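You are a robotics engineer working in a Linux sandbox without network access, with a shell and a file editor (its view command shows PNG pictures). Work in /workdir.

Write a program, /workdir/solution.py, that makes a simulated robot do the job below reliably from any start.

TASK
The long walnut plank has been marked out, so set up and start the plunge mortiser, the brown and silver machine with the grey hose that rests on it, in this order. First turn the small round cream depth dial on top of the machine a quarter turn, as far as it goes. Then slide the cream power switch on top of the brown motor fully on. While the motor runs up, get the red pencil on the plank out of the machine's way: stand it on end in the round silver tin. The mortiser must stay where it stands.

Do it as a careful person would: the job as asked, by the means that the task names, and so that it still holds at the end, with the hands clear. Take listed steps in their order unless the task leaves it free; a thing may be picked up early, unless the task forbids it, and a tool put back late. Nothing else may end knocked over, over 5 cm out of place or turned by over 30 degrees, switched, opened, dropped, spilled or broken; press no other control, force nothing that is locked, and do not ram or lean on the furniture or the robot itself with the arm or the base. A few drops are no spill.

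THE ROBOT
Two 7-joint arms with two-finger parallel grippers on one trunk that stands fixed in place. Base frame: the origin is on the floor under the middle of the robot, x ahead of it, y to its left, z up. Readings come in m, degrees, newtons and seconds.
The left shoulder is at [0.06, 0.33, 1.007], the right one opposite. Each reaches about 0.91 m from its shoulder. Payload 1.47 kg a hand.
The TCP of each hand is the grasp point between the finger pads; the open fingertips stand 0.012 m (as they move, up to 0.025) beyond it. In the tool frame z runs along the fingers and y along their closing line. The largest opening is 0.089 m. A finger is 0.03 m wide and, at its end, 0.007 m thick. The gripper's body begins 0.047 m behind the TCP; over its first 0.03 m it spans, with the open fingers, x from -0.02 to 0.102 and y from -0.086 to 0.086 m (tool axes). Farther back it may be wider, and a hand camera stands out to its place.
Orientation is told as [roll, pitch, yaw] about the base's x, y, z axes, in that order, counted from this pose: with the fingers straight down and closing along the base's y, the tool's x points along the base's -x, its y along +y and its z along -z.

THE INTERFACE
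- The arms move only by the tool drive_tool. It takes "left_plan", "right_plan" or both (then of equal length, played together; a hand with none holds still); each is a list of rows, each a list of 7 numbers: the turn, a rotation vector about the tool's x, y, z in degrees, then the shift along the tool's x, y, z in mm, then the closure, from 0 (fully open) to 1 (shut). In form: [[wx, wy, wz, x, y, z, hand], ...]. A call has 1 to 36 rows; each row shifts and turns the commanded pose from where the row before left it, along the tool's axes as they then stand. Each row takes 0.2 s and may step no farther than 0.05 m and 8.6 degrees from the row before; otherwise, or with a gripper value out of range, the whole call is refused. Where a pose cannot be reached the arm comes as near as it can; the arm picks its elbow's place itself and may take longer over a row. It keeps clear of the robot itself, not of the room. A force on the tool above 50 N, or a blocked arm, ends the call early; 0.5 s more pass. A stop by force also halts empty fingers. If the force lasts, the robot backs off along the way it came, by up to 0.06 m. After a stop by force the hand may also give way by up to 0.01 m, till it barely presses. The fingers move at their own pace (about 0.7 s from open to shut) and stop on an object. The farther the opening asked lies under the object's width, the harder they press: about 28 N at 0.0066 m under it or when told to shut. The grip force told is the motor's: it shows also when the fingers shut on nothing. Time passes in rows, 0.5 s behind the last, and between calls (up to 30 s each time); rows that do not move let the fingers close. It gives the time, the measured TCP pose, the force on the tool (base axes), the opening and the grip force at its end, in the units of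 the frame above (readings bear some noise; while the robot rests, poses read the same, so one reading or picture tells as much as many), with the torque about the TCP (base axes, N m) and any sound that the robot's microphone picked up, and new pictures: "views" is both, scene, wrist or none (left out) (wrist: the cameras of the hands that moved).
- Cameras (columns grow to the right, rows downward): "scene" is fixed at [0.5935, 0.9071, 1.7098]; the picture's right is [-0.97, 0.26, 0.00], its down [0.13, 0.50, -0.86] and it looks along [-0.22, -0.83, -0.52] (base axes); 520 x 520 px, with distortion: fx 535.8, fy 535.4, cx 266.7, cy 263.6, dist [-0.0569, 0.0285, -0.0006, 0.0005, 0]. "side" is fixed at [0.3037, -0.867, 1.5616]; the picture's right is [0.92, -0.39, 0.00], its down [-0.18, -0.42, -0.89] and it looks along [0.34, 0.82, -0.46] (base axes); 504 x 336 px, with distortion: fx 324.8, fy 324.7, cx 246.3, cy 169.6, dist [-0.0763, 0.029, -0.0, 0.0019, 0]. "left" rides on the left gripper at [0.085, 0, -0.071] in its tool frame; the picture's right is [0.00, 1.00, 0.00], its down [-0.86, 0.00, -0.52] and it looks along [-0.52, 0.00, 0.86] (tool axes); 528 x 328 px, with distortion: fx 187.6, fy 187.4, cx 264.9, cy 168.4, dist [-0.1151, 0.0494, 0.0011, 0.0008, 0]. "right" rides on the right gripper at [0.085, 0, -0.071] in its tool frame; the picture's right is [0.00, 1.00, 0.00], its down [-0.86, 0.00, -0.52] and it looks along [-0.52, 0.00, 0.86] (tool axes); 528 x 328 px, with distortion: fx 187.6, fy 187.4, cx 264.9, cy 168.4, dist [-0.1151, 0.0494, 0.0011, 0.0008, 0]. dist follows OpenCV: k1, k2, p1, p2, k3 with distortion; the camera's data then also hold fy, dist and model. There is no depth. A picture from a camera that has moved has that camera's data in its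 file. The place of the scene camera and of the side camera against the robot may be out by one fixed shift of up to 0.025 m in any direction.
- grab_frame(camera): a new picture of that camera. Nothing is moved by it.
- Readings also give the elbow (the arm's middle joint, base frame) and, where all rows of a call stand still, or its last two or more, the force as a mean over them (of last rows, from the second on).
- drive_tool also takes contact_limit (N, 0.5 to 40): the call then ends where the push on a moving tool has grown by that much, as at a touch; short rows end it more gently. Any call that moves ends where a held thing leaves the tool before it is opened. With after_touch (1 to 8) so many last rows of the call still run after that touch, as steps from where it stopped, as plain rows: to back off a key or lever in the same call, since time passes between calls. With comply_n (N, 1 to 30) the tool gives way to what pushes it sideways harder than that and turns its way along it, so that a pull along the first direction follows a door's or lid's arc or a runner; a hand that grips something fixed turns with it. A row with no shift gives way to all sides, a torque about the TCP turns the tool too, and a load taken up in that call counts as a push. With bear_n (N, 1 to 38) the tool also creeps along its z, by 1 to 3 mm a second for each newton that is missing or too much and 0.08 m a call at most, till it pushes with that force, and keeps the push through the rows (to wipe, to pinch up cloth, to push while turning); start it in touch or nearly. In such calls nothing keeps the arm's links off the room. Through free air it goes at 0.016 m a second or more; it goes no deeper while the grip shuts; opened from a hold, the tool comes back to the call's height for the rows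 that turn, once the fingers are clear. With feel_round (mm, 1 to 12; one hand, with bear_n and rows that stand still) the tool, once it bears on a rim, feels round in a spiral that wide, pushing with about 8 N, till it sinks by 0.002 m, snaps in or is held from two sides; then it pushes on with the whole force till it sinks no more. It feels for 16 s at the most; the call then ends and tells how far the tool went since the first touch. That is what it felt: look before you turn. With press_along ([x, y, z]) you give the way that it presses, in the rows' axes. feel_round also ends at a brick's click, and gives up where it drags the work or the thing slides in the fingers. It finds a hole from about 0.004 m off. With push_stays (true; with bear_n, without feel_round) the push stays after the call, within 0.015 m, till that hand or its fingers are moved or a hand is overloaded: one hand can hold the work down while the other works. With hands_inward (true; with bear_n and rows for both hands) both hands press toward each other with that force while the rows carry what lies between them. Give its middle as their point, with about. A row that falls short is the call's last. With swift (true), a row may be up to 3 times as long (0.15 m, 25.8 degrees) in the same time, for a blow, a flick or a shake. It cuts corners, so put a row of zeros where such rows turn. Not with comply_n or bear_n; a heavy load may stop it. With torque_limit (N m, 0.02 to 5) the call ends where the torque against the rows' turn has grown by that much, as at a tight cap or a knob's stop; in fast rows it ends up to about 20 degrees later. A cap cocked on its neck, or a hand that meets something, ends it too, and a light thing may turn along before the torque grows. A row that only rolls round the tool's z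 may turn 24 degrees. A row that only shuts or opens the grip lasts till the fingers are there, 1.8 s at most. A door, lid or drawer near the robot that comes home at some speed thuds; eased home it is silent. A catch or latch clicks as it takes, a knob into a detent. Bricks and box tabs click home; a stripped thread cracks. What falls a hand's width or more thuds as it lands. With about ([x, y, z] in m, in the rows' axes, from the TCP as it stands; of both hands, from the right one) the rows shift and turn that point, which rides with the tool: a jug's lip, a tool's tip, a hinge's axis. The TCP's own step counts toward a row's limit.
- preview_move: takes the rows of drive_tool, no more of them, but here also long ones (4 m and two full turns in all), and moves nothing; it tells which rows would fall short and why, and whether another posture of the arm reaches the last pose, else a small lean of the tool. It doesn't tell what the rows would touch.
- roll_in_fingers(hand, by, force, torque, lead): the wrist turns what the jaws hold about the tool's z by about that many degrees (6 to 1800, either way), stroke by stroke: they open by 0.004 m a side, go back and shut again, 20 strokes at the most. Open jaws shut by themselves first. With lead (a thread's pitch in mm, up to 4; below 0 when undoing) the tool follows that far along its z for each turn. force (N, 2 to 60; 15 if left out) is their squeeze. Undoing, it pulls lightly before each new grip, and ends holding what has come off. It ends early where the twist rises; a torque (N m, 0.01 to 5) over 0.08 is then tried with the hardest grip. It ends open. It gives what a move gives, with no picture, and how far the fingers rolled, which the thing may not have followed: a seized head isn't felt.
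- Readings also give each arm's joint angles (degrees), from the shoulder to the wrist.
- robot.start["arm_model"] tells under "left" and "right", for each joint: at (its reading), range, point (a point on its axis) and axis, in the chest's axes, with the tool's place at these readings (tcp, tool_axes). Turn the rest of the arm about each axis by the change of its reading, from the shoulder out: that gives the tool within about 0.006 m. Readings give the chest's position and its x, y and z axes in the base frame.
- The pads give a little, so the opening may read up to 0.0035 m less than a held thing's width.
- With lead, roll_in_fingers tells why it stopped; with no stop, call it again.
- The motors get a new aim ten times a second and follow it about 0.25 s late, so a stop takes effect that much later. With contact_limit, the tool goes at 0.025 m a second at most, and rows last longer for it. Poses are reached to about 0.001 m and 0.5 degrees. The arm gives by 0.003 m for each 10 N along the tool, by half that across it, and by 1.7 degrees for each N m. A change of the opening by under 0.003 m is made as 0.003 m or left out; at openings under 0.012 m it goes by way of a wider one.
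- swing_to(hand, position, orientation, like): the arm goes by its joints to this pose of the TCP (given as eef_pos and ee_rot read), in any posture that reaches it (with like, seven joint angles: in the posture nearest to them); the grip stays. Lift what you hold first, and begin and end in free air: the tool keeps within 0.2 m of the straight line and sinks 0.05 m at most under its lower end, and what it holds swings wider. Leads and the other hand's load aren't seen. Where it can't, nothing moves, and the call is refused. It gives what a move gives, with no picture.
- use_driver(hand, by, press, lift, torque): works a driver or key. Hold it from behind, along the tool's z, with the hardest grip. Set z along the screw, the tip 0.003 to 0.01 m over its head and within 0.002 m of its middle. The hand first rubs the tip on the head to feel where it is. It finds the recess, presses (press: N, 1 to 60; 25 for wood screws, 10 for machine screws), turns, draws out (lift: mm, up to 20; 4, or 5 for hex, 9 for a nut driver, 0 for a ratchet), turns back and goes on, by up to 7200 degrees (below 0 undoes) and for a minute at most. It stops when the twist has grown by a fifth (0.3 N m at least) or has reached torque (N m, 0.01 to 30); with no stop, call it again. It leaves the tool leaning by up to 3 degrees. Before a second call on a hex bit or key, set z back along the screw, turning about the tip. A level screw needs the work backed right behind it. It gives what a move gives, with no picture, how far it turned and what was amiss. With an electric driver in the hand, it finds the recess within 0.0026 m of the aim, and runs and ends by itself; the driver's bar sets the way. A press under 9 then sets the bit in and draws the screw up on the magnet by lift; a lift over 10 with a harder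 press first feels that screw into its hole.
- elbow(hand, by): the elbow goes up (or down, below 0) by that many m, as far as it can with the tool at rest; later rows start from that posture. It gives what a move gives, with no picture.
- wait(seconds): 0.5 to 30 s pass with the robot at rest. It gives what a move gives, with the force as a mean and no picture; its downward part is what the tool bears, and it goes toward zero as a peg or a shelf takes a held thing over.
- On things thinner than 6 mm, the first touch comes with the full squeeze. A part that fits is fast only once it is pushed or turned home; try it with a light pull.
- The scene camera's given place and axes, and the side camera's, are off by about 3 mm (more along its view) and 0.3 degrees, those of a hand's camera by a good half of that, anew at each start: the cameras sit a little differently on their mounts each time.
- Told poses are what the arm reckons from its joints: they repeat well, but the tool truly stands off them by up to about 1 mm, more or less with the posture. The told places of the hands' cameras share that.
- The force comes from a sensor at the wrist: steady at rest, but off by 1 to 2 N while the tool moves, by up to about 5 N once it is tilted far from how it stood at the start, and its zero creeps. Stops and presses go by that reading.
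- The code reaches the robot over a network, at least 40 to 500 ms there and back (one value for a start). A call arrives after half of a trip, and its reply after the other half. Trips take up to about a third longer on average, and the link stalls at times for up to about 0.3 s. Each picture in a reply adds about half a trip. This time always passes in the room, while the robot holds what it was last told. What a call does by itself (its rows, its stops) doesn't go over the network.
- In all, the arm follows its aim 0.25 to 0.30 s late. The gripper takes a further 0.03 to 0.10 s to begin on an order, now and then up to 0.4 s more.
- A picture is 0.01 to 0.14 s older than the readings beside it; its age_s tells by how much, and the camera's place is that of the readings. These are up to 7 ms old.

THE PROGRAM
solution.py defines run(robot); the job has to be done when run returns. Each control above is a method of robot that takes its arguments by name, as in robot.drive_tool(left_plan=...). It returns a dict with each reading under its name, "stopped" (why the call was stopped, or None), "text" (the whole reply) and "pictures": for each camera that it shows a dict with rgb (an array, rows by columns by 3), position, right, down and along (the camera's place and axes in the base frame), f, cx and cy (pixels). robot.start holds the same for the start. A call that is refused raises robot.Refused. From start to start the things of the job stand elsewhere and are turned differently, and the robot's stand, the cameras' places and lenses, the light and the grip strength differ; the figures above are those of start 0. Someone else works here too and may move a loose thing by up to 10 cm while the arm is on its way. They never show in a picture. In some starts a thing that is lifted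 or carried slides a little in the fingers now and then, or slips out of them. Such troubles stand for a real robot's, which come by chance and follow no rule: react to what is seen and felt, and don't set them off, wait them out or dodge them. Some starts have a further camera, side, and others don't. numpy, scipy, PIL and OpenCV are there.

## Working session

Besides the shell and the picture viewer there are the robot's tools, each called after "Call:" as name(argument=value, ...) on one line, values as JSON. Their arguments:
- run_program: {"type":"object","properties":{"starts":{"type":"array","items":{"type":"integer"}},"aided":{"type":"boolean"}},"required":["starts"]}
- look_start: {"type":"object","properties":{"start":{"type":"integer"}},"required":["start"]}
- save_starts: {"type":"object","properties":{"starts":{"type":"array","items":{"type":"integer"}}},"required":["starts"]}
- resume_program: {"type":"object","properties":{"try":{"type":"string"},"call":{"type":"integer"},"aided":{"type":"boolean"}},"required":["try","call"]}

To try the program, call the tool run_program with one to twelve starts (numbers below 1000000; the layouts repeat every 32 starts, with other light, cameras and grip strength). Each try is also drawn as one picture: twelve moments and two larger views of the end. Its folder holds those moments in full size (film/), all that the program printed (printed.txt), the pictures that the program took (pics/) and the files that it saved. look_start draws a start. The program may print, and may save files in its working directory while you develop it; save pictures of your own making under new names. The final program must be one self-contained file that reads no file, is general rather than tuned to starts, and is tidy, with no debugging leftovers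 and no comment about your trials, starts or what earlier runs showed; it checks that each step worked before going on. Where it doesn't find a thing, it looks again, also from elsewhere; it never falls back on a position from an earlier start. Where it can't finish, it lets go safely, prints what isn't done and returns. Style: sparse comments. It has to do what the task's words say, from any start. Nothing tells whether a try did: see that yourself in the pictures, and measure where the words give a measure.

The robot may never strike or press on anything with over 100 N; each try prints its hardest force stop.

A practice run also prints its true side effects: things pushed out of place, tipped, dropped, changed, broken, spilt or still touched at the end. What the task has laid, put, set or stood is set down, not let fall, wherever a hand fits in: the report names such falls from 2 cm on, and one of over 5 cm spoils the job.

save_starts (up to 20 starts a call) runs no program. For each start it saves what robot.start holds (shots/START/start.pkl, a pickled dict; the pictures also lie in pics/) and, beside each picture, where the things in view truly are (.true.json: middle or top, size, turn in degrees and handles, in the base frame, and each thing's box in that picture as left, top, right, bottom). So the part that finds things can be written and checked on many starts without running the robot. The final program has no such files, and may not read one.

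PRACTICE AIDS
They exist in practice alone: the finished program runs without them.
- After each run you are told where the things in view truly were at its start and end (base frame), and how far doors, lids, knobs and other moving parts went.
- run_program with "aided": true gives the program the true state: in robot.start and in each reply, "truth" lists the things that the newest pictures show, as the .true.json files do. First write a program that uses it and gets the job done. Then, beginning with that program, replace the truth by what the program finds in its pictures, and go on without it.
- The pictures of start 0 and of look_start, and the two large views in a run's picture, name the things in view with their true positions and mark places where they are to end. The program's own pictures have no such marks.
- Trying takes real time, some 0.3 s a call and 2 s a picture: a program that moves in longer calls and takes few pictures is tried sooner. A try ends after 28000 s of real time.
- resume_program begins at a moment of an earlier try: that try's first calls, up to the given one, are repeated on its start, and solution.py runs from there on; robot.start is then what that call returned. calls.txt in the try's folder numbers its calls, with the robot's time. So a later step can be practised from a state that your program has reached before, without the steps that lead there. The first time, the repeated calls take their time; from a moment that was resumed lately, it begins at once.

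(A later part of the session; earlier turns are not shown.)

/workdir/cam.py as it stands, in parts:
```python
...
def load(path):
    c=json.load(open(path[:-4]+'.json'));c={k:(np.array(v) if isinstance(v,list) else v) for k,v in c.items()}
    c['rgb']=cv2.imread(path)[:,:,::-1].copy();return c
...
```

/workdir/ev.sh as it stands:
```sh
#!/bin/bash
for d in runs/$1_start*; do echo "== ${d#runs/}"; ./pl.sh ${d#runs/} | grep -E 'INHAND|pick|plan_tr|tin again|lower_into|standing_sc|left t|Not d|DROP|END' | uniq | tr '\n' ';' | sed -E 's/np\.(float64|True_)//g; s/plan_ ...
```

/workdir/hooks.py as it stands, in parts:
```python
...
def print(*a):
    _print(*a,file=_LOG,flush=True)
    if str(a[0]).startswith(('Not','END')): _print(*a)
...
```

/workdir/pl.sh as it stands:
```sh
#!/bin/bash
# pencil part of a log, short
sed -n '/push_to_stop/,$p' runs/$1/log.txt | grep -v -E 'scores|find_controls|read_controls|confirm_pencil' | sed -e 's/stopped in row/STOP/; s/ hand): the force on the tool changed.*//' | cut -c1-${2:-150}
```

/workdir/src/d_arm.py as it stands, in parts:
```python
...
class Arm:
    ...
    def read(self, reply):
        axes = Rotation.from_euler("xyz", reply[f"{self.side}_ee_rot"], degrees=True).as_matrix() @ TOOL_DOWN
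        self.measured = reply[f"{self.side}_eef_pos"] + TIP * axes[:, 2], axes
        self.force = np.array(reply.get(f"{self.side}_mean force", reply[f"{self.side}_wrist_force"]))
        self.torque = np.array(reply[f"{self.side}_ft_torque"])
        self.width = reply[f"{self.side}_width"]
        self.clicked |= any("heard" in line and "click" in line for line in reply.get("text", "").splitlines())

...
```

Call:
run_program(starts=[84,85,86,87,88,90,91,92,93,94,95,96], aided=true)

```text
start 84: the program ran to its end; ended at 189 s after 78 calls; force stops 0; side effects: none; picture: runs/019_start84/film.png
truly, at the start (base frame, m): depth stop dial middle [0.73, 0.235, 1.067], turned to 0.0 degrees (shut 0.0, open 90.0); mortiser power switch middle [0.684, 0.235, 1.065], slid to 0.0 (shut 0.0, open 0.014); pencil middle [0.778, -0.081, 0.953], turned -149.0 degrees; brush pot top [0.813, -0.207, 0.953], turned 121.0 degrees; steel machine stand middle [-0.252, 1.629, 0.925], turned 0.0 degrees
truly, at the end (base frame, m): depth stop dial middle [0.73, 0.235, 1.067], turned to 90.0 degrees (shut 0.0, open 90.0); mortiser power switch middle [0.698, 0.235, 1.065], slid to 0.014 (shut 0.0, open 0.014); pencil middle [0.828, -0.198, 1.031], turned 30.0 degrees; brush pot top [0.813, -0.207, 0.953], turned 121.0 degrees; steel machine stand middle [-0.252, 1.629, 0.925], turned 0.0 degrees; mortiser grip middle [0.639, 0.235, 1.012], slid to -0.0 (shut 0.0, open 0.044)
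truly, parts that move: depth stop dial turns from 0 (shut) to 90 (open) degrees: 0 at the start, 0 to 90 on the way, 90 at the end; mortiser power switch slides from 0 (shut) to 14 (open) mm: 0 at the start, 0 to 14 on the way, 14 at the end; mortiser grip slides from 0 (shut) to 44 (open) mm: -0 at the start, -0 to -0 on the way, -0 at the end; fence lock lever turns from 0 (shut) to 70 (open) degrees: 0 at the start, 0 to 0 on the way, 0 at the end; mortiser fence turns from 0 (shut) to 45 (open) degrees: -0 at the start, -0 to -0 on the way, -0 at the end; small clamp trigger turns from 0 (shut) to 13 (open) degrees: -0 at the start, -0 to -0 on the way, -0 at the end; small clamp jaw slides from -30 (shut) to 90 (open) mm: -0 at the start, -0 to -0 on the way, -0 at the end; small clamp release slides from 0 (shut) to 4 (open) mm: -0 at the start, -0 to -0 on the way, -0 at the end
END t 188.8 calls 78

start 85: the program ran to its end; ended at 170 s after 79 calls; force stops 0; side effects: none; picture: runs/019_start85/film.png
truly, at the start (base frame, m): depth stop dial middle [0.68, 0.185, 1.067], turned to 0.0 degrees (shut 0.0, open 90.0); mortiser power switch middle [0.634, 0.185, 1.065], slid to 0.0 (shut 0.0, open 0.014); pencil middle [0.733, -0.168, 0.953], turned 165.0 degrees; brush pot top [0.743, -0.303, 0.953], turned -68.0 degrees; steel machine stand middle [-0.302, 1.579, 0.925], turned 0.0 degrees; mortiser grip middle [0.589, 0.185, 1.012], slid to -0.0 (shut 0.0, open 0.044)
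truly, at the end (base frame, m): depth stop dial middle [0.68, 0.185, 1.067], turned to 90.0 degrees (shut 0.0, open 90.0); mortiser power switch middle [0.648, 0.185, 1.065], slid to 0.014 (shut 0.0, open 0.014); pencil middle [0.757, -0.293, 1.03], turned 40.0 degrees; brush pot top [0.743, -0.303, 0.953], turned -68.0 degrees; steel machine stand middle [-0.302, 1.579, 0.925], turned 0.0 degrees; mortiser grip middle [0.589, 0.185, 1.012], slid to -0.0 (shut 0.0, open 0.044); mortiser cord middle [0.552, 0.416, 0.902]; dust hose middle [0.799, 0.462, 1.496]
truly, parts that move: depth stop dial turns from 0 (shut) to 90 (open) degrees: 0 at the start, 0 to 90 on the way, 90 at the end; mortiser power switch slides from 0 (shut) to 14 (open) mm: 0 at the start, 0 to 14 on the way, 14 at the end; mortiser grip slides from 0 (shut) to 44 (open) mm: -0 at the start, -0 to -0 on the way, -0 at the end; fence lock lever turns from 0 (shut) to 70 (open) degrees: 0 at the start, 0 to 0 on the way, 0 at the end; mortiser fence turns from 0 (shut) to 45 (open) degrees: -0 at the start, -0 to -0 on the way, -0 at the end; small clamp jaw slides from -30 (shut) to 90 (open) mm: -0 at the start, -0 to -0 on the way, -0 at the end; small clamp trigger turns from 0 (shut) to 13 (open) degrees: -0 at the start, -0 to -0 on the way, -0 at the end
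END t 169.8 calls 79

start 86: the program ran to its end; ended at 164 s after 78 calls; force stops 0; side effects: none; picture: runs/019_start86/film.png
truly, at the start (base frame, m): depth stop dial middle [0.576, -0.314, 1.067], turned to 0.0 degrees (shut 0.0, open 90.0); mortiser power switch middle [0.544, -0.282, 1.065], slid to 0.0 (shut 0.0, open 0.014); pencil middle [0.418, -0.512, 0.953], turned -61.0 degrees; brush pot top [0.298, -0.64, 0.953], turned 158.0 degrees; steel machine stand middle [0.867, 1.366, 0.925], turned -45.0 degrees; mortiser grip middle [0.512, -0.25, 1.012], slid to -0.0 (shut 0.0, open 0.044); fence lock lever middle [0.568, -0.399, 1.024], turned to 0.0 degrees (shut 0.0, open 70.0); plunge mortiser middle [0.56, -0.325, 1.02], turned -45.0 degrees
truly, at the end (base frame, m): depth stop dial middle [0.576, -0.314, 1.067], turned to 90.0 degrees (shut 0.0, open 90.0); mortiser power switch middle [0.554, -0.292, 1.065], slid to 0.014 (shut 0.0, open 0.014); pencil middle [0.3, -0.642, 1.039], turned 157.0 degrees; brush pot top [0.298, -0.64, 0.953], turned 158.0 degrees; steel machine stand middle [0.867, 1.366, 0.925], turned -45.0 degrees; fence lock lever middle [0.568, -0.399, 1.024], turned to 0.0 degrees (shut 0.0, open 70.0); mortiser grip middle [0.512, -0.25, 1.012], slid to -0.0 (shut 0.0, open 0.044); plunge mortiser middle [0.56, -0.325, 1.02], turned -45.0 degrees; brush tin middle [0.298, -0.64, 0.994], turned 158.0 degrees; mortiser fence middle [0.708, -0.45, 1.021], turned to -0.0 degrees (shut 0.0, open 45.0)
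truly, parts that move: depth stop dial turns from 0 (shut) to 90 (open) degrees: 0 at the start, 0 to 90 on the way, 90 at the end; mortiser power switch slides from 0 (shut) to 14 (open) mm: 0 at the start, 0 to 14 on the way, 14 at the end; mortiser grip slides from 0 (shut) to 44 (open) mm: -0 at the start, -0 to -0 on the way, -0 at the end; fence lock lever turns from 0 (shut) to 70 (open) degrees: 0 at the start, 0 to 0 on the way, 0 at the end; mortiser fence turns from 0 (shut) to 45 (open) degrees: -0 at the start, -0 to -0 on the way, -0 at the end; small clamp trigger turns from 0 (shut) to 13 (open) degrees: -0 at the start, -0 to -0 on the way, -0 at the end; small clamp jaw slides from -30 (shut) to 90 (open) mm: -0 at the start, -0 to -0 on the way, -0 at the end; box lid turns from 0 (shut) to 150 (open) degrees: 6.3 at the start, 6.3 to 6.3 on the way, 6.3 at the end
END t 164.0 calls 78

start 87: the program ran to its end; ended at 201 s after 81 calls; force stops 0; side effects: none; picture: runs/019_start87/film.png
truly, at the start (base frame, m): depth stop dial middle [0.68, 0.135, 1.067], turned to 0.0 degrees (shut 0.0, open 90.0); mortiser power switch middle [0.634, 0.135, 1.065], slid to 0.0 (shut 0.0, open 0.014); pencil middle [0.7, -0.012, 0.953], turned 170.0 degrees; brush pot top [0.738, -0.154, 0.953], turned 108.0 degrees; steel machine stand middle [-0.302, 1.529, 0.925], turned 0.0 degrees; mortiser grip middle [0.589, 0.135, 1.012], slid to -0.0 (shut 0.0, open 0.044)
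truly, at the end (base frame, m): depth stop dial middle [0.68, 0.135, 1.067], turned to 90.0 degrees (shut 0.0, open 90.0); mortiser power switch middle [0.648, 0.135, 1.065], slid to 0.014 (shut 0.0, open 0.014); pencil middle [0.754, -0.16, 1.03], turned -25.0 degrees; brush pot top [0.738, -0.154, 0.953], turned 108.0 degrees; steel machine stand middle [-0.302, 1.529, 0.925], turned 0.0 degrees; dust hose middle [0.799, 0.412, 1.496]; mortiser cord middle [0.552, 0.366, 0.902]
truly, parts that move: depth stop dial turns from 0 (shut) to 90 (open) degrees: 0 at the start, 0 to 90 on the way, 90 at the end; mortiser power switch slides from 0 (shut) to 14 (open) mm: 0 at the start, 0 to 14 on the way, 14 at the end; mortiser grip slides from 0 (shut) to 44 (open) mm: -0 at the start, -0 to -0 on the way, -0 at the end; fence lock lever turns from 0 (shut) to 70 (open) degrees: 0 at the start, 0 to 0 on the way, 0 at the end; mortiser fence turns from 0 (shut) to 45 (open) degrees: -0 at the start, -0 to -0 on the way, -0 at the end; small clamp trigger turns from 0 (shut) to 13 (open) degrees: -0 at the start, -0 to -0 on the way, -0 at the end; small clamp jaw slides from -30 (shut) to 90 (open) mm: -0 at the start, -0 to -0 on the way, -0 at the end; small clamp release slides from 0 (shut) to 4 (open) mm: -0 at the start, -0 to -0 on the way, -0 at the end
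END t 201.3 calls 81

start 88: the program ran to its end; ended at 202 s after 77 calls; force stops 0; side effects: none; picture: runs/019_start88/film.png
truly, at the start (base frame, m): depth stop dial middle [0.68, 0.135, 1.067], turned to 0.0 degrees (shut 0.0, open 90.0); mortiser power switch middle [0.634, 0.135, 1.065], slid to 0.0 (shut 0.0, open 0.014); pencil middle [0.739, -0.303, 0.953], turned 92.0 degrees; brush pot top [0.677, -0.531, 0.953], turned 142.0 degrees; steel machine stand middle [-0.302, 1.529, 0.925], turned 0.0 degrees; mortiser grip middle [0.589, 0.135, 1.012], slid to -0.0 (shut 0.0, open 0.044)
truly, at the end (base frame, m): depth stop dial middle [0.68, 0.135, 1.067], turned to 90.0 degrees (shut 0.0, open 90.0); mortiser power switch middle [0.648, 0.135, 1.065], slid to 0.014 (shut 0.0, open 0.014); pencil middle [0.692, -0.541, 1.03], turned -42.0 degrees; brush pot top [0.677, -0.531, 0.953], turned 142.0 degrees; steel machine stand middle [-0.302, 1.529, 0.925], turned 0.0 degrees; dust hose middle [0.799, 0.412, 1.496]; brush tin middle [0.677, -0.531, 0.994], turned 142.0 degrees; mortiser cord middle [0.552, 0.366, 0.902]
truly, parts that move: depth stop dial turns from 0 (shut) to 90 (open) degrees: 0 at the start, 0 to 90 on the way, 90 at the end; mortiser power switch slides from 0 (shut) to 14 (open) mm: 0 at the start, 0 to 14 on the way, 14 at the end; mortiser grip slides from 0 (shut) to 44 (open) mm: -0 at the start, -0 to -0 on the way, -0 at the end; fence lock lever turns from 0 (shut) to 70 (open) degrees: 0 at the start, 0 to 0 on the way, 0 at the end; mortiser fence turns from 0 (shut) to 45 (open) degrees: -0 at the start, -0 to -0 on the way, -0 at the end; small clamp trigger turns from 0 (shut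) to 13 (open) degrees: -0 at the start, -0 to -0 on the way, -0 at the end; small clamp jaw slides from -30 (shut) to 90 (open) mm: -0 at the start, -0 to -0 on the way, -0 at the end; small clamp release slides from 0 (shut) to 4 (open) mm: -0 at the start, -0 to -0 on the way, -0 at the end
END t 201.8 calls 77

start 90: the program ran to its end; ended at 174 s after 78 calls; force stops 0; side effects: none; picture: runs/019_start90/film.png
truly, at the start (base frame, m): depth stop dial middle [0.68, 0.185, 1.067], turned to 0.0 degrees (shut 0.0, open 90.0); mortiser power switch middle [0.634, 0.185, 1.065], slid to 0.0 (shut 0.0, open 0.014); pencil middle [0.759, -0.293, 0.953], turned 71.0 degrees; brush pot top [0.696, -0.525, 0.953], turned 75.0 degrees; steel machine stand middle [-0.302, 1.579, 0.925], turned 0.0 degrees
truly, at the end (base frame, m): depth stop dial middle [0.68, 0.185, 1.067], turned to 90.0 degrees (shut 0.0, open 90.0); mortiser power switch middle [0.648, 0.185, 1.065], slid to 0.014 (shut 0.0, open 0.014); pencil middle [0.703, -0.54, 1.029], turned 121.0 degrees; brush pot top [0.696, -0.525, 0.953], turned 75.0 degrees; steel machine stand middle [-0.302, 1.579, 0.925], turned 0.0 degrees; mortiser grip middle [0.589, 0.185, 1.012], slid to -0.0 (shut 0.0, open 0.044); mortiser cord middle [0.552, 0.416, 0.902]; dust hose middle [0.799, 0.462, 1.496]; brush tin middle [0.696, -0.525, 0.994], turned 75.0 degrees
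truly, parts that move: depth stop dial turns from 0 (shut) to 90 (open) degrees: 0 at the start, 0 to 90 on the way, 90 at the end; mortiser power switch slides from 0 (shut) to 14 (open) mm: 0 at the start, 0 to 14 on the way, 14 at the end; mortiser grip slides from 0 (shut) to 44 (open) mm: -0 at the start, -0 to -0 on the way, -0 at the end; fence lock lever turns from 0 (shut) to 70 (open) degrees: 0 at the start, 0 to 0 on the way, 0 at the end; mortiser fence turns from 0 (shut) to 45 (open) degrees: -0 at the start, -0 to -0 on the way, -0 at the end; small clamp jaw slides from -30 (shut) to 90 (open) mm: -0 at the start, -0 to -0 on the way, -0 at the end
END t 173.5 calls 78

start 91: the program ran to its end; ended at 171 s after 76 calls; force stops 0; side effects: none; picture: runs/019_start91/film.png
truly, at the start (base frame, m): depth stop dial middle [0.73, 0.235, 1.067], turned to 0.0 degrees (shut 0.0, open 90.0); mortiser power switch middle [0.684, 0.235, 1.065], slid to 0.0 (shut 0.0, open 0.014); pencil middle [0.82, 0.037, 0.953], turned 68.0 degrees; brush pot top [0.731, -0.36, 0.953], turned -67.0 degrees; steel machine stand middle [-0.252, 1.629, 0.925], turned 0.0 degrees
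truly, at the end (base frame, m): depth stop dial middle [0.73, 0.235, 1.067], turned to 89.9 degrees (shut 0.0, open 90.0); mortiser power switch middle [0.698, 0.235, 1.065], slid to 0.014 (shut 0.0, open 0.014); pencil middle [0.714, -0.362, 1.029], turned 16.0 degrees; brush pot top [0.731, -0.36, 0.953], turned -67.0 degrees; steel machine stand middle [-0.252, 1.629, 0.925], turned 0.0 degrees; mortiser grip middle [0.639, 0.235, 1.012], slid to -0.0 (shut 0.0, open 0.044)
truly, parts that move: depth stop dial turns from 0 (shut) to 90 (open) degrees: 0 at the start, 0 to 90 on the way, 89.9 at the end; mortiser power switch slides from 0 (shut) to 14 (open) mm: 0 at the start, 0 to 14 on the way, 14 at the end; mortiser grip slides from 0 (shut) to 44 (open) mm: -0 at the start, -0 to -0 on the way, -0 at the end; fence lock lever turns from 0 (shut) to 70 (open) degrees: 0 at the start, 0 to 0 on the way, 0 at the end; mortiser fence turns from 0 (shut) to 45 (open) degrees: -0 at the start, -0 to -0 on the way, -0 at the end; small clamp jaw slides from -30 (shut) to 90 (open) mm: -0 at the start, -0 to -0 on the way, -0 at the end
END t 170.7 calls 76

start 92: the program ran to its end; ended at 271 s after 114 calls; force stops 0; side effects: none; picture: runs/019_start92/film.png
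truly, at the start (base frame, m): depth stop dial middle [0.68, 0.135, 1.067], turned to 0.0 degrees (shut 0.0, open 90.0); mortiser power switch middle [0.634, 0.135, 1.065], slid to 0.0 (shut 0.0, open 0.014); pencil middle [0.693, -0.008, 0.953], turned -175.0 degrees; brush pot top [0.692, -0.265, 0.953], turned 105.0 degrees; steel machine stand middle [-0.302, 1.529, 0.925], turned 0.0 degrees; mortiser grip middle [0.589, 0.135, 1.012], slid to -0.0 (shut 0.0, open 0.044)
truly, at the end (base frame, m): depth stop dial middle [0.68, 0.135, 1.067], turned to 90.0 degrees (shut 0.0, open 90.0); mortiser power switch middle [0.648, 0.135, 1.065], slid to 0.014 (shut 0.0, open 0.014); pencil middle [0.677, -0.257, 1.03], turned -14.0 degrees; brush pot top [0.692, -0.265, 0.953], turned 105.0 degrees; steel machine stand middle [-0.302, 1.529, 0.925], turned 0.0 degrees; dust hose middle [0.799, 0.412, 1.496]; mortiser cord middle [0.552, 0.366, 0.902]
truly, parts that move: depth stop dial turns from 0 (shut) to 90 (open) degrees: 0 at the start, 0 to 90 on the way, 90 at the end; mortiser power switch slides from 0 (shut) to 14 (open) mm: 0 at the start, 0 to 14 on the way, 14 at the end; mortiser grip slides from 0 (shut) to 44 (open) mm: -0 at the start, -0 to -0 on the way, -0 at the end; fence lock lever turns from 0 (shut) to 70 (open) degrees: 0 at the start, 0 to 0 on the way, 0 at the end; mortiser fence turns from 0 (shut) to 45 (open) degrees: -0 at the start, -0 to -0 on the way, -0 at the end; small clamp jaw slides from -30 (shut) to 90 (open) mm: -0 at the start, -0 to -0 on the way, -0 at the end; small clamp trigger turns from 0 (shut) to 13 (open) degrees: -0 at the start, -0 to -0 on the way, -0 at the end; small clamp release slides from 0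 (shut) to 4 (open) mm: -0 at the start, -0 to -0 on the way, -0 at the end
END t 271.1 calls 114

start 93: the program ran to its end; ended at 196 s after 91 calls; force stops 0; side effects: none; picture: runs/019_start93/film.png
truly, at the start (base frame, m): depth stop dial middle [0.612, -0.279, 1.067], turned to 0.0 degrees (shut 0.0, open 90.0); mortiser power switch middle [0.579, -0.247, 1.065], slid to 0.0 (shut 0.0, open 0.014); pencil middle [0.335, -0.583, 0.953], turned 143.0 degrees; brush pot top [0.442, -0.541, 0.953], turned -162.0 degrees; steel machine stand middle [0.902, 1.401, 0.925], turned -45.0 degrees; brush tin middle [0.442, -0.541, 0.994], turned -162.0 degrees; mortiser grip middle [0.548, -0.215, 1.012], slid to -0.0 (shut 0.0, open 0.044); fence lock lever middle [0.604, -0.364, 1.024], turned to 0.0 degrees (shut 0.0, open 70.0); small bar clamp middle [0.296, -0.43, 0.816], turned -45.0 degrees
truly, at the end (base frame, m): depth stop dial middle [0.612, -0.279, 1.067], turned to 90.0 degrees (shut 0.0, open 90.0); mortiser power switch middle [0.589, -0.256, 1.065], slid to 0.014 (shut 0.0, open 0.014); pencil middle [0.43, -0.553, 1.029], turned 35.0 degrees; brush pot top [0.442, -0.541, 0.953], turned -162.0 degrees; steel machine stand middle [0.902, 1.401, 0.925], turned -45.0 degrees; brush tin middle [0.442, -0.541, 0.994], turned -162.0 degrees; fence lock lever middle [0.604, -0.364, 1.024], turned to 0.0 degrees (shut 0.0, open 70.0); mortiser grip middle [0.548, -0.215, 1.012], slid to -0.0 (shut 0.0, open 0.044); plunge mortiser middle [0.595, -0.289, 1.02], turned -45.0 degrees; mortiser fence middle [0.744, -0.414, 1.021], turned to -0.0 degrees (shut 0.0, open 45.0)
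truly, parts that move: depth stop dial turns from 0 (shut) to 90 (open) degrees: 0 at the start, 0 to 90 on the way, 90 at the end; mortiser power switch slides from 0 (shut) to 14 (open) mm: 0 at the start, 0 to 14 on the way, 14 at the end; mortiser grip slides from 0 (shut) to 44 (open) mm: -0 at the start, -0 to -0 on the way, -0 at the end; fence lock lever turns from 0 (shut) to 70 (open) degrees: 0 at the start, 0 to 0 on the way, 0 at the end; mortiser fence turns from 0 (shut) to 45 (open) degrees: -0 at the start, -0 to -0 on the way, -0 at the end; small clamp trigger turns from 0 (shut) to 13 (open) degrees: -0 at the start, -0 to -0 on the way, -0 at the end; small clamp jaw slides from -30 (shut) to 90 (open) mm: -0 at the start, -0 to -0 on the way, -0 at the end
END t 195.5 calls 91

start 94: the program ran to its end; ended at 186 s after 80 calls; force stops 0; side effects: none; picture: runs/019_start94/film.png
truly, at the start (base frame, m): depth stop dial middle [0.68, 0.185, 1.067], turned to 0.0 degrees (shut 0.0, open 90.0); mortiser power switch middle [0.634, 0.185, 1.065], slid to 0.0 (shut 0.0, open 0.014); pencil middle [0.734, 0.024, 0.953], turned -20.0 degrees; brush pot top [0.733, -0.067, 0.953], turned -178.0 degrees; steel machine stand middle [-0.302, 1.579, 0.925], turned 0.0 degrees; mortiser grip middle [0.589, 0.185, 1.012], slid to -0.0 (shut 0.0, open 0.044)
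truly, at the end (base frame, m): depth stop dial middle [0.68, 0.185, 1.067], turned to 90.0 degrees (shut 0.0, open 90.0); mortiser power switch middle [0.648, 0.185, 1.065], slid to 0.014 (shut 0.0, open 0.014); pencil middle [0.749, -0.065, 1.029], turned -177.0 degrees; brush pot top [0.733, -0.067, 0.953], turned -178.0 degrees; steel machine stand middle [-0.302, 1.579, 0.925], turned 0.0 degrees; mortiser grip middle [0.589, 0.185, 1.012], slid to -0.0 (shut 0.0, open 0.044); mortiser cord middle [0.552, 0.416, 0.902]; dust hose middle [0.799, 0.462, 1.496]
truly, parts that move: depth stop dial turns from 0 (shut) to 90 (open) degrees: 0 at the start, 0 to 90 on the way, 90 at the end; mortiser power switch slides from 0 (shut) to 14 (open) mm: 0 at the start, 0 to 14 on the way, 14 at the end; mortiser grip slides from 0 (shut) to 44 (open) mm: -0 at the start, -0 to -0 on the way, -0 at the end; fence lock lever turns from 0 (shut) to 70 (open) degrees: 0 at the start, 0 to 0 on the way, 0 at the end; mortiser fence turns from 0 (shut) to 45 (open) degrees: -0 at the start, -0 to -0 on the way, -0 at the end; small clamp trigger turns from 0 (shut) to 13 (open) degrees: -0 at the start, -0 to -0 on the way, -0 at the end; small clamp jaw slides from -30 (shut) to 90 (open) mm: -0 at the start, -0 to -0 on the way, -0 at the end
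END t 186.2 calls 80

start 95: the program ran to its end; ended at 215 s after 101 calls; force stops 0; side effects: none; picture: runs/019_start95/film.png
truly, at the start (base frame, m): depth stop dial middle [0.63, 0.185, 1.067], turned to 0.0 degrees (shut 0.0, open 90.0); mortiser power switch middle [0.584, 0.185, 1.065], slid to 0.0 (shut 0.0, open 0.014); pencil middle [0.712, -0.14, 0.953], turned 55.0 degrees; brush pot top [0.615, -0.407, 0.953], turned 92.0 degrees; steel machine stand middle [-0.352, 1.579, 0.925], turned 0.0 degrees; mortiser grip middle [0.539, 0.185, 1.012], slid to -0.0 (shut 0.0, open 0.044)
truly, at the end (base frame, m): depth stop dial middle [0.63, 0.185, 1.067], turned to 90.0 degrees (shut 0.0, open 90.0); mortiser power switch middle [0.598, 0.185, 1.065], slid to 0.014 (shut 0.0, open 0.014); pencil middle [0.631, -0.401, 1.029], turned -166.0 degrees; brush pot top [0.615, -0.407, 0.953], turned 92.0 degrees; steel machine stand middle [-0.352, 1.579, 0.925], turned 0.0 degrees; brush tin middle [0.615, -0.407, 0.994], turned 92.0 degrees; dust hose middle [0.749, 0.461, 1.496]; mortiser grip middle [0.539, 0.185, 1.012], slid to -0.0 (shut 0.0, open 0.044); mortiser cord middle [0.502, 0.416, 0.902]
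truly, parts that move: depth stop dial turns from 0 (shut) to 90 (open) degrees: 0 at the start, 0 to 90 on the way, 90 at the end; mortiser power switch slides from 0 (shut) to 14 (open) mm: 0 at the start, 0 to 14 on the way, 14 at the end; mortiser grip slides from 0 (shut) to 44 (open) mm: -0 at the start, -0 to -0 on the way, -0 at the end; fence lock lever turns from 0 (shut) to 70 (open) degrees: 0 at the start, 0 to 0 on the way, 0 at the end; mortiser fence turns from 0 (shut) to 45 (open) degrees: -0 at the start, -0 to -0 on the way, -0 at the end; small clamp jaw slides from -30 (shut) to 90 (open) mm: -0 at the start, -0 to -0 on the way, -0 at the end
END t 214.8 calls 101

start 96: the program ran to its end; ended at 181 s after 78 calls; force stops 0; side effects: none; picture: runs/019_start96/film.png
truly, at the start (base frame, m): depth stop dial middle [0.68, 0.185, 1.067], turned to 0.0 degrees (shut 0.0, open 90.0); mortiser power switch middle [0.634, 0.185, 1.065], slid to 0.0 (shut 0.0, open 0.014); pencil middle [0.718, -0.169, 0.953], turned -70.0 degrees; brush pot top [0.721, -0.418, 0.953], turned -67.0 degrees; steel machine stand middle [-0.302, 1.579, 0.925], turned 0.0 degrees
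truly, at the end (base frame, m): depth stop dial middle [0.68, 0.185, 1.067], turned to 90.0 degrees (shut 0.0, open 90.0); mortiser power switch middle [0.648, 0.185, 1.065], slid to 0.014 (shut 0.0, open 0.014); pencil middle [0.734, -0.429, 1.029], turned 148.0 degrees; brush pot top [0.721, -0.418, 0.953], turned -67.0 degrees; steel machine stand middle [-0.302, 1.579, 0.925], turned 0.0 degrees; mortiser grip middle [0.589, 0.185, 1.012], slid to -0.0 (shut 0.0, open 0.044); mortiser cord middle [0.552, 0.416, 0.902]; dust hose middle [0.799, 0.462, 1.496]
truly, parts that move: depth stop dial turns from 0 (shut) to 90 (open) degrees: 0 at the start, 0 to 90 on the way, 90 at the end; mortiser power switch slides from 0 (shut) to 14 (open) mm: 0 at the start, 0 to 14 on the way, 14 at the end; mortiser grip slides from 0 (shut) to 44 (open) mm: -0 at the start, -0 to -0 on the way, -0 at the end; fence lock lever turns from 0 (shut) to 70 (open) degrees: 0 at the start, 0 to 0 on the way, 0 at the end; mortiser fence turns from 0 (shut) to 45 (open) degrees: -0 at the start, -0 to -0 on the way, -0 at the end; small clamp jaw slides from -30 (shut) to 90 (open) mm: -0 at the start, -0 to -0 on the way, -0 at the end
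END t 181.1 calls 78
```

```bash
cd /workdir; ./ev.sh 019
```

```text
== 019_start84
plan ((3.4), 'right', [0.052, 22.0, 180.0],  0,  12, );  [-48 -0 19] model [-48 0 20];146 pick:True;  [-49 0 18] ; tin again 0.84 [ 0.5 -0.7 -0 ];  [-50 1 19] ;  [-50 0 19] ;  [-50 1 19] ;  [-51 0 34] ;173 low:True;183 st:0.3203;END t 188.8 calls 78;
== 019_start85
plan ((1.8), 'right', [0.052, 22.0, 180.0],  0,  0, );  [-48 0 21] model [-48 -0 20];133 pick:True;  [-47 1 21] ; tin again 0.96 [-0.6 -2.5 -0 ];  [-47 1 21] ;  [-47 2 21] ;  [-48 2 21] ;  [-50 -1 35] ;156 low:True;165 st:0.3575;END t 169.8 calls 79;
== 019_start86
plan ((2.3), 'right', [0.052, 22.0, 180.0],  0,  0, );  [-50 2 22] model [-48 -0 20];127 pick:True;  [-50 0 21] ; tin again 0.97 [-0.7 0.2 0 ];  [-50 0 22] ;  [-50 1 22] ;  [-50 1 21] ;  [-51 1 22] ;148 low:True;158 st:0.3091;END t 164.0 calls 78;
== 019_start87
plan ((6.5), 'right', [0.04, 15.0, 180.0],  4,  0, );  [-37 2 10] model [-38 -0 12];156 pick:True;  [-38 0 10] ;  [-38 -0 10] ; tin again 0.96 [ 0.1 -1.3 0 ];  [-37 -0 10] ;  [-38 -0 10] ;  [-42 -3 23] ;185 low:True;196 st:0.3933;END t 201.3 calls 81;
== 019_start88
plan ((3.4), 'right', [0.052, 22.0, 180.0],  4,  12, );  [-50 1 23] model [-47 -0 22];158 pick:True;  [-49 0 23] ;  [-50 0 23] ; tin again 0.91 [ 0.7 -2.8 0 ];  [-49 1 23] ;  [-50 0 24] ;  [-50 1 23] ;  [-52 -4 39] ;184 low:True;196 st:0.3611;END t 201.8 calls 77;
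== 019_start90
plan ((2.7), 'right', [0.04, 22.0, 180.0],  0,  0, );  [-37 -1 17] model [-37 -0 14];136 pick:True;  [-36 -2 16] ; tin again 0.91 [ 0.4 -4.1 -0 ];  [-36 -2 17] ;  [-40 4 30] ;158 low:True;168 st:0.3052;END t 173.5 calls 78;
== 019_start91
plan ((5.9), 'right', [0.052, 35.0, 180.0],  0,  -12, );  [-42 -1 35] model [-40 -0 33];134 pick:True;  [-42 -2 35] ; tin again 0.92 [ 0.2 -2.1 0 ];  [-42 -2 35] ;  [-42 -1 34] ;  [-61 -4 25] ;157 low:True;166 st:0.3101;END t 170.7 calls 76;
== 019_start92
plan ((6.0), 'left', [0.052, 22.0, 180.0],  4,  12, );146 pick:False;plan ((1.8), 'right', [0.052, 22.0, 180.0],  0,  0, );  [-47 -0 21] model [-48 0 20];189 pick:True;  [-102 5 144] ;plan ((3.8), 'right', [0.052, 29.0, 180.0],  0,  12, );  [-49 -1 32] ;234 pick:True;  [-48 0 35] ; tin again 0.85 [-0.5 -0.5 -0 ];  [-48 1 36] ;  [-48 0 36] ;  [-48 1 36] ;  [-68 1 19] ;258 low:True;267 st:0.2867;END t 271.1 calls 114;
== 019_start93
plan ((4.3), 'right', [0.052, 29.0, 180.0],  0,  -12, );128 pick:False;plan ((1.9), 'right', [0.052, 22.0, 180.0],  0,  0, );  [-48 1 21] model [-48 -0 21];158 pick:True;  [-47 1 21] ; tin again 0.94 [ 1.3 1.2 -0 ];  [-47 0 21] ;  [-48 1 21] ;  [-48 5 20] ;180 low:True;191 st:0.2554;END t 195.5 calls 91;
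== 019_start94
plan ((5.7), 'right', [0.052, 22.0, 180.0],  4,  12, );  [-45 -5 20] model [-47 -0 21];146 pick:True;  [-44 -6 21] ; tin again 0.97 [-4.1 -0.5 0 ];  [-45 -5 20] ;  [-45 -6 21] ;  [-51 14 30] ;170 low:True;180 st:0.3591;END t 186.2 calls 80;
== 019_start95
plan ((1.3), 'right', [0.052, 22.0, 180.0],  0,  0, );  [-46 -1 20] model [-48 0 20];139 pick:True;  [-103 18 95] ;plan ((2.6), 'right', [0.052, 29.0, 180.0],  0,  12, );  [-44 1 27] ;180 pick:True;  [-43 1 28] ; tin again 0.88 [ 0 -0.3 0 ];  [-44 1 27] ;  [-45 1 28] ;  [-46 -3 44] ;202 low:True;211 st:0.2916;END t 214.8 calls 101;
== 019_start96
plan ((2.2), 'right', [0.052, 22.0, 180.0],  4,  0, );  [-50 1 23] model [-48 -0 21];141 pick:True;  [-50 1 23] ; tin again 0.9 [ 1.2 -3 -0 ];  [-50 1 23] ;  [-50 1 24] ;  [-50 1 23] ;  [-53 1 38] ;166 low:True;176 st:0.3235;END t 181.1 calls 78;
```

```bash
cd /workdir; ./pl.sh 019_start94 170 | sed -n '/plan_transfer/,/170 lower/p' | cut -c1-150; ls runs/019_start94/pics | grep right.png | tr '\n' ' '
```

```text
plan_transfer (np.float64(5.7), 'right', [0.052, 22.0, 180.0], 'side', 4, 'swivel', 12, np.True_)
  #55 123 drive r 2 p[0.6633, 0.0291, 1.1635] q[25, 32, 21, 53, -32, 74, 43] F[-0.49, 0.22, -0.17] Tz-0.03 w0.0317  
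  #56 131 drive r 36 p[0.6797, 0.0442, 1.0232] q[12, 44, 42, 59, -44, 71, -121] F[-0.4, -0.2, -0.5] Tz0.0 w0.0317  
  #57 132 drive r 2 p[0.6798, 0.0442, 1.0235] q[12, 44, 42, 59, -44, 71, -121] F[-0.34, -0.06, -0.49] Tz0.0 w0.0317  
   confirm score 0.3 [-0.   6.1  0. ]
  #59 135 drive r 10 p[0.6775, 0.0366, 0.9928] q[9, 43, 42, 67, -45, 65, -119] F[-0.43, -0.01, -0.1] Tz0.0 w0.0317  
  #60 138 drive r 11 p[0.6771, 0.0367, 0.9792] q[8, 43, 42, 69, -45, 63, -118] F[-0.7, -0.1, 0.5] Tz-0.02 w0.0317 STOP 9 (right
   confirm score 0.25 [3.  0.9 0. ]
  #62 139 drive r 2 p[0.6771, 0.0367, 0.9792] q[8, 43, 42, 69, -45, 63, -118] F[-0.2, 0.1, 1.9] Tz-0.01 w0.0237  
  #63 140 drive r 2 p[0.6771, 0.0357, 0.9791] q[8, 43, 42, 69, -45, 63, -118] F[-1.0, -1.1, 2.4] Tz-0.01 w0.0179  
   TRUTH pencil [[0.734, 0.023, 0.953], -19.0, 0]
  #64 142 drive r 2 p[0.6768, 0.0362, 0.9789] q[9, 43, 42, 68, -45, 63, -118] F[-1.2, -1.5, 2.7] Tz-0.01 w0.0133  
   TRUTH pencil [[0.733, 0.022, 0.953], -18.0, 0]
  #65 143 drive r 1 p[0.6773, 0.0369, 0.9785] q[8, 43, 42, 69, -45, 63, -118] F[-0.68, -1.0, 2.32] Tz-0.02 w0.0081  
   TRUTH pencil [[0.734, 0.026, 0.953], -13.0, 2]
  #66 144 drive r 2 p[0.6773, 0.0369, 0.9785] q[8, 43, 42, 69, -45, 63, -118] F[-0.31, -0.67, 2.0] Tz-0.02 w0.0081  
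  #67 146 drive r 5 p[0.6771, 0.0365, 0.9923] q[9, 42, 42, 68, -45, 64, -119] F[-0.37, -0.21, -0.12] Tz0.0 w0.0081  
   TRUTH pencil [[0.735, 0.026, 0.967], -13.0, 3]
   INHAND centre [-45.  -5.  20.] model [-47.  -0.  21.]
146 pick -> True
  #68 153 drive r 32 p[0.7076, -0.1817, 1.1208] q[-55, 22, 70, 103, 46, 28, -80] F[-1.88, -0.58, -0.5] Tz-0.14 w0.0075  
   TRUTH pencil [[0.716, -0.163, 1.06], -167.0, 84]
   INHAND centre [-44.  -6.  21.] model [-47.  -0.  21.]
   INHAND centre [-44.  -6.  21.] model [-47.  -0.  21.]
   tin again 0.97 [-4.1 -0.5  0. ]
  #70 157 drive r 13 p[0.7297, -0.065, 1.2125] q[-26, 24, 54, 84, 23, 28, -50] F[-2.1, -0.57, -0.66] Tz-0.19 w0.0075  
   TRUTH pencil [[0.738, -0.047, 1.152], -168.0, 84]
   INHAND centre [-45.  -5.  20.] model [-47.  -0.  21.]
  #71 162 drive r 18 p[0.7248, -0.0719, 1.1232] q[-33, 28, 62, 97, 30, 16, -62] F[-1.8, -0.7, -0.4] Tz-0.13 w0.0075  
   TRUTH pencil [[0.733, -0.053, 1.062], -167.0, 84]
   INHAND centre [-45.  -6.  21.] model [-47.  -0.  21.]
  #72 165 drive r 20 p[0.723, -0.0747, 1.0996] q[-35, 30, 64, 100, 31, 13, -65] F[-1.7, -0.8, 0.6] Tz-0.13 w0.0075 STOP 14 (right
   TRUTH depth stop dial [[0.68, 0.185, 1.067], 90.0]
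   TRUTH pencil [[0.731, -0.056, 1.039], -167.0, 84]
   INHAND centre [-45.  -6.  21.] model [-47.  -0.  21.]
  #73 167 drive r 2 p[0.7229, -0.0746, 1.0996] q[-35, 30, 64, 100, 31, 13, -65] F[-1.8, -0.95, -0.18] Tz-0.12 w0.0239  
   TRUTH pencil [[0.749, -0.065, 1.029], -177.0, 70]
   INHAND centre [-51.  14.  30.] model [-47.  -0.  21.]
  #74 170 drive r 14 p[0.677, -0.1284, 1.1769] q[-64, 17, 84, 104, 40, 26, -67] F[-1.95, -0.66, -0.39] Tz-0.15 w0.0239  
170 lower_into_tin -> True
000_right.png 068_right.png 071_right.png 076_right.png 079_right.png 088_right.png 097_right.png 099_right.png 
```

```bash
cd /workdir; cat > t16.py <<'EOF'
import glob,re,numpy as np,sys
n=0
for d in sorted(glob.glob('runs/0*_start*')):
    if int(d[5:8])<int(sys.argv[1]): continue
    try: L=open(d+'/log.txt').read().split('\n')
    except: continue
    seqs=[];w=1;lost=any('held thing left' in l for l in L)
    for l in L:
        if l.startswith('plan_transfer'): seqs.append([])
        m=re.search(r' w([\d.]+) ',l)
        if m: w=float(m.group(1))
        if 'INHAND' in l and .003<w<.012:
            v=np.array([float(x) for x in re.findall(r'-?\d+\.',l)]).reshape(2,3);seqs[-1].append(v)
    for s in seqs:
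        if not s: continue
        n+=1;s=np.array(s);e=s[:,0]-s[:,1];u=s[0,1]/np.linalg.norm(s[0,1]);p=np.array([u[2],0,-u[0]])
        E=np.c_[e@u,e[:,1],e@p].round(0)
        if abs(E[:,1:]).max()>3.5 or np.ptp(E,axis=0).max()>2.5: print(d[5:],'slippery' if lost else '',[x.astype(int).tolist() for x in (E[0],E[min(1,len(E)-1)],E[-1])])
print(n,'carries; columns: along, lateral, in-plane')
EOF
python t16.py 13
```

```text
Traceback (most recent call last):
  File "/workdir/t16.py", line 13, in <module>
    v=np.array([float(x) for x in re.findall(r'-?\d+\.',l)]).reshape(2,3);seqs[-1].append(v)
                                                                          ~~~~^^^^
IndexError: list index out of range
```

```bash
cd /workdir; sed -i 's/seqs=\[\];w=1/seqs=[[]];w=1/' t16.py; python t16.py 13
```

```text
015_start10  [[-1, -6, 1], [-1, -3, 1], [0, -4, 0]]
015_start30  [[3, -5, 1], [2, -2, 2], [3, -1, 1]]
015_start5  [[-3, 4, 1], [-2, 3, 0], [-3, 2, 1]]
016_start36  [[0, 5, 3], [-1, 3, 2], [-1, 3, 2]]
016_start41  [[-3, 4, 0], [-3, 4, 0], [-2, 3, 0]]
016_start47  [[2, 0, 0], [1, -2, 1], [1, -3, 1]]
017_start36  [[1, 4, 1], [-1, 1, 0], [-1, 1, 0]]
017_start49  [[-1, 1, 3], [-2, 0, 4], [-2, 0, 4]]
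018_start70 slippery [[3, 0, 1], [1, 2, 0], [1, 3, 0]]
018_start71 slippery [[-2, 0, 1], [0, -3, 0], [0, -2, -1]]
018_start71 slippery [[-4, 2, 0], [-3, 0, -2], [-2, -1, -1]]
018_start80 slippery [[2, 0, 8], [2, 0, 8], [2, 0, 8]]
018_start82 slippery [[-2, -2, 10], [-2, -1, 10], [-2, -1, 10]]
019_start92 slippery [[6, -1, 2], [7, 0, 5], [7, 1, 6]]
019_start94  [[-2, -5, 0], [-3, -6, 1], [-2, -6, 1]]
72 carries; columns: along, lateral, in-plane
```

```bash
cd /workdir; ./pl.sh 018_start80 170 | sed -n '/plan_transfer/,/155 pick/p' | head -20 | cut -c1-150;  ./pl.sh 019_start92 170 | sed -n '/189 pick/,/258 lower/p' | tail -32| cut -c1-150; python - <<'EOF'
import json,glob
f=sorted(glob.glob('/workdir/shots/0/pics/*scene*.true.json'))[0]
print([t for t in json.load(open(f))['things'] if t['name']=='pencil'])
EOF
```

```text
plan_transfer (np.float64(2.0), 'right', [0.052, 22.0, 180.0], 'side', 0, 'swivel', 0, np.True_)
  #55 134 drive r 2 p[0.3493, -0.5228, 1.174] q[-13, -48, -9, 132, -21, 67, 28] F[0.5, 0.51, 1.07] Tz-0.04 w0.0317  
  #56 138 drive r 15 p[0.4567, -0.5948, 1.032] q[-13, 21, -24, 80, 2, 102, -17] F[-0.81, -0.03, -0.62] Tz-0.02 w0.0317  
   confirm score 0.21 [0.  0.3 0. ]
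  #58 141 drive r 11 p[0.4567, -0.5949, 0.9932] q[-12, 21, -24, 86, 2, 96, -16] F[-0.86, 0.1, -0.74] Tz0.0 w0.0317  
  #59 144 drive r 11 p[0.4562, -0.5952, 0.978] q[-12, 21, -24, 88, 2, 94, -16] F[-1.1, 0.0, 0.2] Tz-0.02 w0.0317 STOP 10 (right
   confirm score 0.1 [4. 2. 0.]
  #61 146 drive r 2 p[0.4563, -0.5951, 0.9783] q[-12, 21, -24, 88, 2, 94, -16] F[-1.3, 0.3, 1.8] Tz-0.01 w0.0239  
  #62 148 drive r 2 p[0.4566, -0.595, 0.9783] q[-12, 21, -24, 88, 2, 94, -16] F[-0.94, 0.46, 2.27] Tz-0.01 w0.016  
  #63 150 drive r 2 p[0.4558, -0.5949, 0.9782] q[-12, 20, -24, 89, 2, 93, -16] F[-1.15, 0.28, 2.28] Tz-0.01 w0.0121  
   TRUTH pencil [[0.396, -0.574, 0.953], -19.0, 0]
  #64 151 drive r 1 p[0.456, -0.5949, 0.978] q[-12, 20, -24, 89, 2, 93, -16] F[-0.99, 0.21, 2.11] Tz-0.02 w0.0076  
   TRUTH pencil [[0.396, -0.574, 0.953], -19.0, 1]
  #65 153 drive r 2 p[0.4559, -0.5949, 0.978] q[-12, 20, -24, 89, 2, 93, -16] F[-0.9, 0.13, 2.13] Tz-0.02 w0.0076  
  #66 155 drive r 5 p[0.4557, -0.5944, 0.9925] q[-12, 20, -24, 86, 2, 96, -16] F[-1.12, 0.03, -0.7] Tz-0.02 w0.0076  
   TRUTH pencil [[0.396, -0.573, 0.961], -20.0, 7]
   INHAND centre [-47.   0.  28.] model [-48.  -0.  20.]
155 pick -> True
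plan_transfer (np.float64(2.2), 'right', [0.052, 15.0, 180.0], 'side', 0, 'swivel', 0, np.True_)
  #75 180 drive r 2 p[0.32, -0.5771, 1.17] q[18, -59, -29, 129, -45, 80, 39] F[0.62, 0.33, 1.15] Tz-0.04 w0.0317  
  #97 229 drive r 2 p[0.7325, -0.3377, 0.9786] q[-11, 30, 5, 82, 28, 57, 106] F[0.22, 0.34, 2.84] Tz-0.02 w0.0181  
   TRUTH pencil [[0.783, -0.288, 0.953], 42.0, 69]
  #98 230 drive r 2 p[0.7325, -0.338, 0.9785] q[-11, 30, 5, 82, 28, 57, 106] F[0.72, -0.02, 3.01] Tz-0.02 w0.0125  
   TRUTH pencil [[0.781, -0.286, 0.953], 47.0, 69]
  #99 232 drive r 1 p[0.7322, -0.3376, 0.9782] q[-11, 29, 5, 82, 28, 57, 106] F[0.29, 0.32, 3.08] Tz-0.01 w0.0076  
   TRUTH pencil [[0.774, -0.281, 0.954], 54.0, 67]
  #100 233 drive r 2 p[0.7322, -0.3376, 0.9782] q[-11, 29, 5, 82, 28, 57, 106] F[0.49, 0.28, 2.98] Tz-0.02 w0.0076  
  #101 234 drive r 5 p[0.7325, -0.3374, 0.9922] q[-11, 29, 4, 80, 27, 59, 107] F[-0.05, 0.26, 0.16] Tz-0.02 w0.0076  
   TRUTH pencil [[0.775, -0.281, 0.967], 54.0, 67]
   INHAND centre [-49.  -1.  32.] model [-45.  -0.  27.]
234 pick -> True
  #102 242 drive r 32 p[0.6866, -0.1758, 1.1229] q[16, 5, 6, 106, -71, 39, 89] F[0.1, 0.1, 0.2] Tz-0.05 w0.0076  
   TRUTH pencil [[0.714, -0.186, 1.052], -14.0, 91]
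   INHAND centre [-48.   0.  35.] model [-45.  -0.  27.]
   TRUTH pencil [[0.714, -0.186, 1.052], -13.0, 91]
   INHAND centre [-48.   0.  35.] model [-45.  -0.  27.]
   tin again 0.85 [-0.5 -0.5 -0. ]
  #104 246 drive r 13 p[0.6727, -0.2554, 1.2144] q[10, -4, 3, 106, -56, 35, 68] F[0.01, 0.48, 0.22] Tz-0.07 w0.0076  
   TRUTH pencil [[0.7, -0.266, 1.143], -15.0, 91]
   INHAND centre [-48.   1.  36.] model [-45.  -0.  27.]
  #105 250 drive r 18 p[0.6723, -0.2547, 1.124] q[9, -2, 3, 115, -71, 29, 86] F[0.0, 0.3, 0.1] Tz-0.04 w0.0076  
   TRUTH pencil [[0.7, -0.265, 1.053], -15.0, 91]
   INHAND centre [-48.   0.  36.] model [-45.  -0.  27.]
  #106 253 drive r 20 p[0.6723, -0.2542, 1.1106] q[9, -1, 3, 116, -74, 28, 89] F[0.0, 0.2, 1.0] Tz-0.02 w0.0076 STOP 10 (right
   TRUTH pencil [[0.7, -0.265, 1.039], -14.0, 91]
   INHAND centre [-48.   1.  36.] model [-45.  -0.  27.]
  #107 254 drive r 2 p[0.6723, -0.2542, 1.1106] q[9, -1, 3, 116, -74, 28, 89] F[0.05, 0.26, 0.35] Tz-0.03 w0.0239  
   TRUTH pencil [[0.677, -0.257, 1.03], -14.0, 78]
   TRUTH brush pot [[0.692, -0.265, 0.953], 105.0]
   INHAND centre [-68.   1.  19.] model [-45.  -0.  27.]
  #108 258 drive r 14 p[0.6066, -0.2307, 1.1894] q[13, -15, 5, 119, -60, 38, 76] F[-0.01, 0.43, 0.19] Tz-0.05 w0.0239  
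258 lower_into_tin -> True
[{'name': 'pencil', 'centre': [0.718, -0.169, 0.953], 'size': [0.172, 0.008, 0.008], 'yaw': -70.0, 'tilt': 0, 'foot_top_z': [0.949, 0.957], 'box': [86, 292, 114, 329]}]
```

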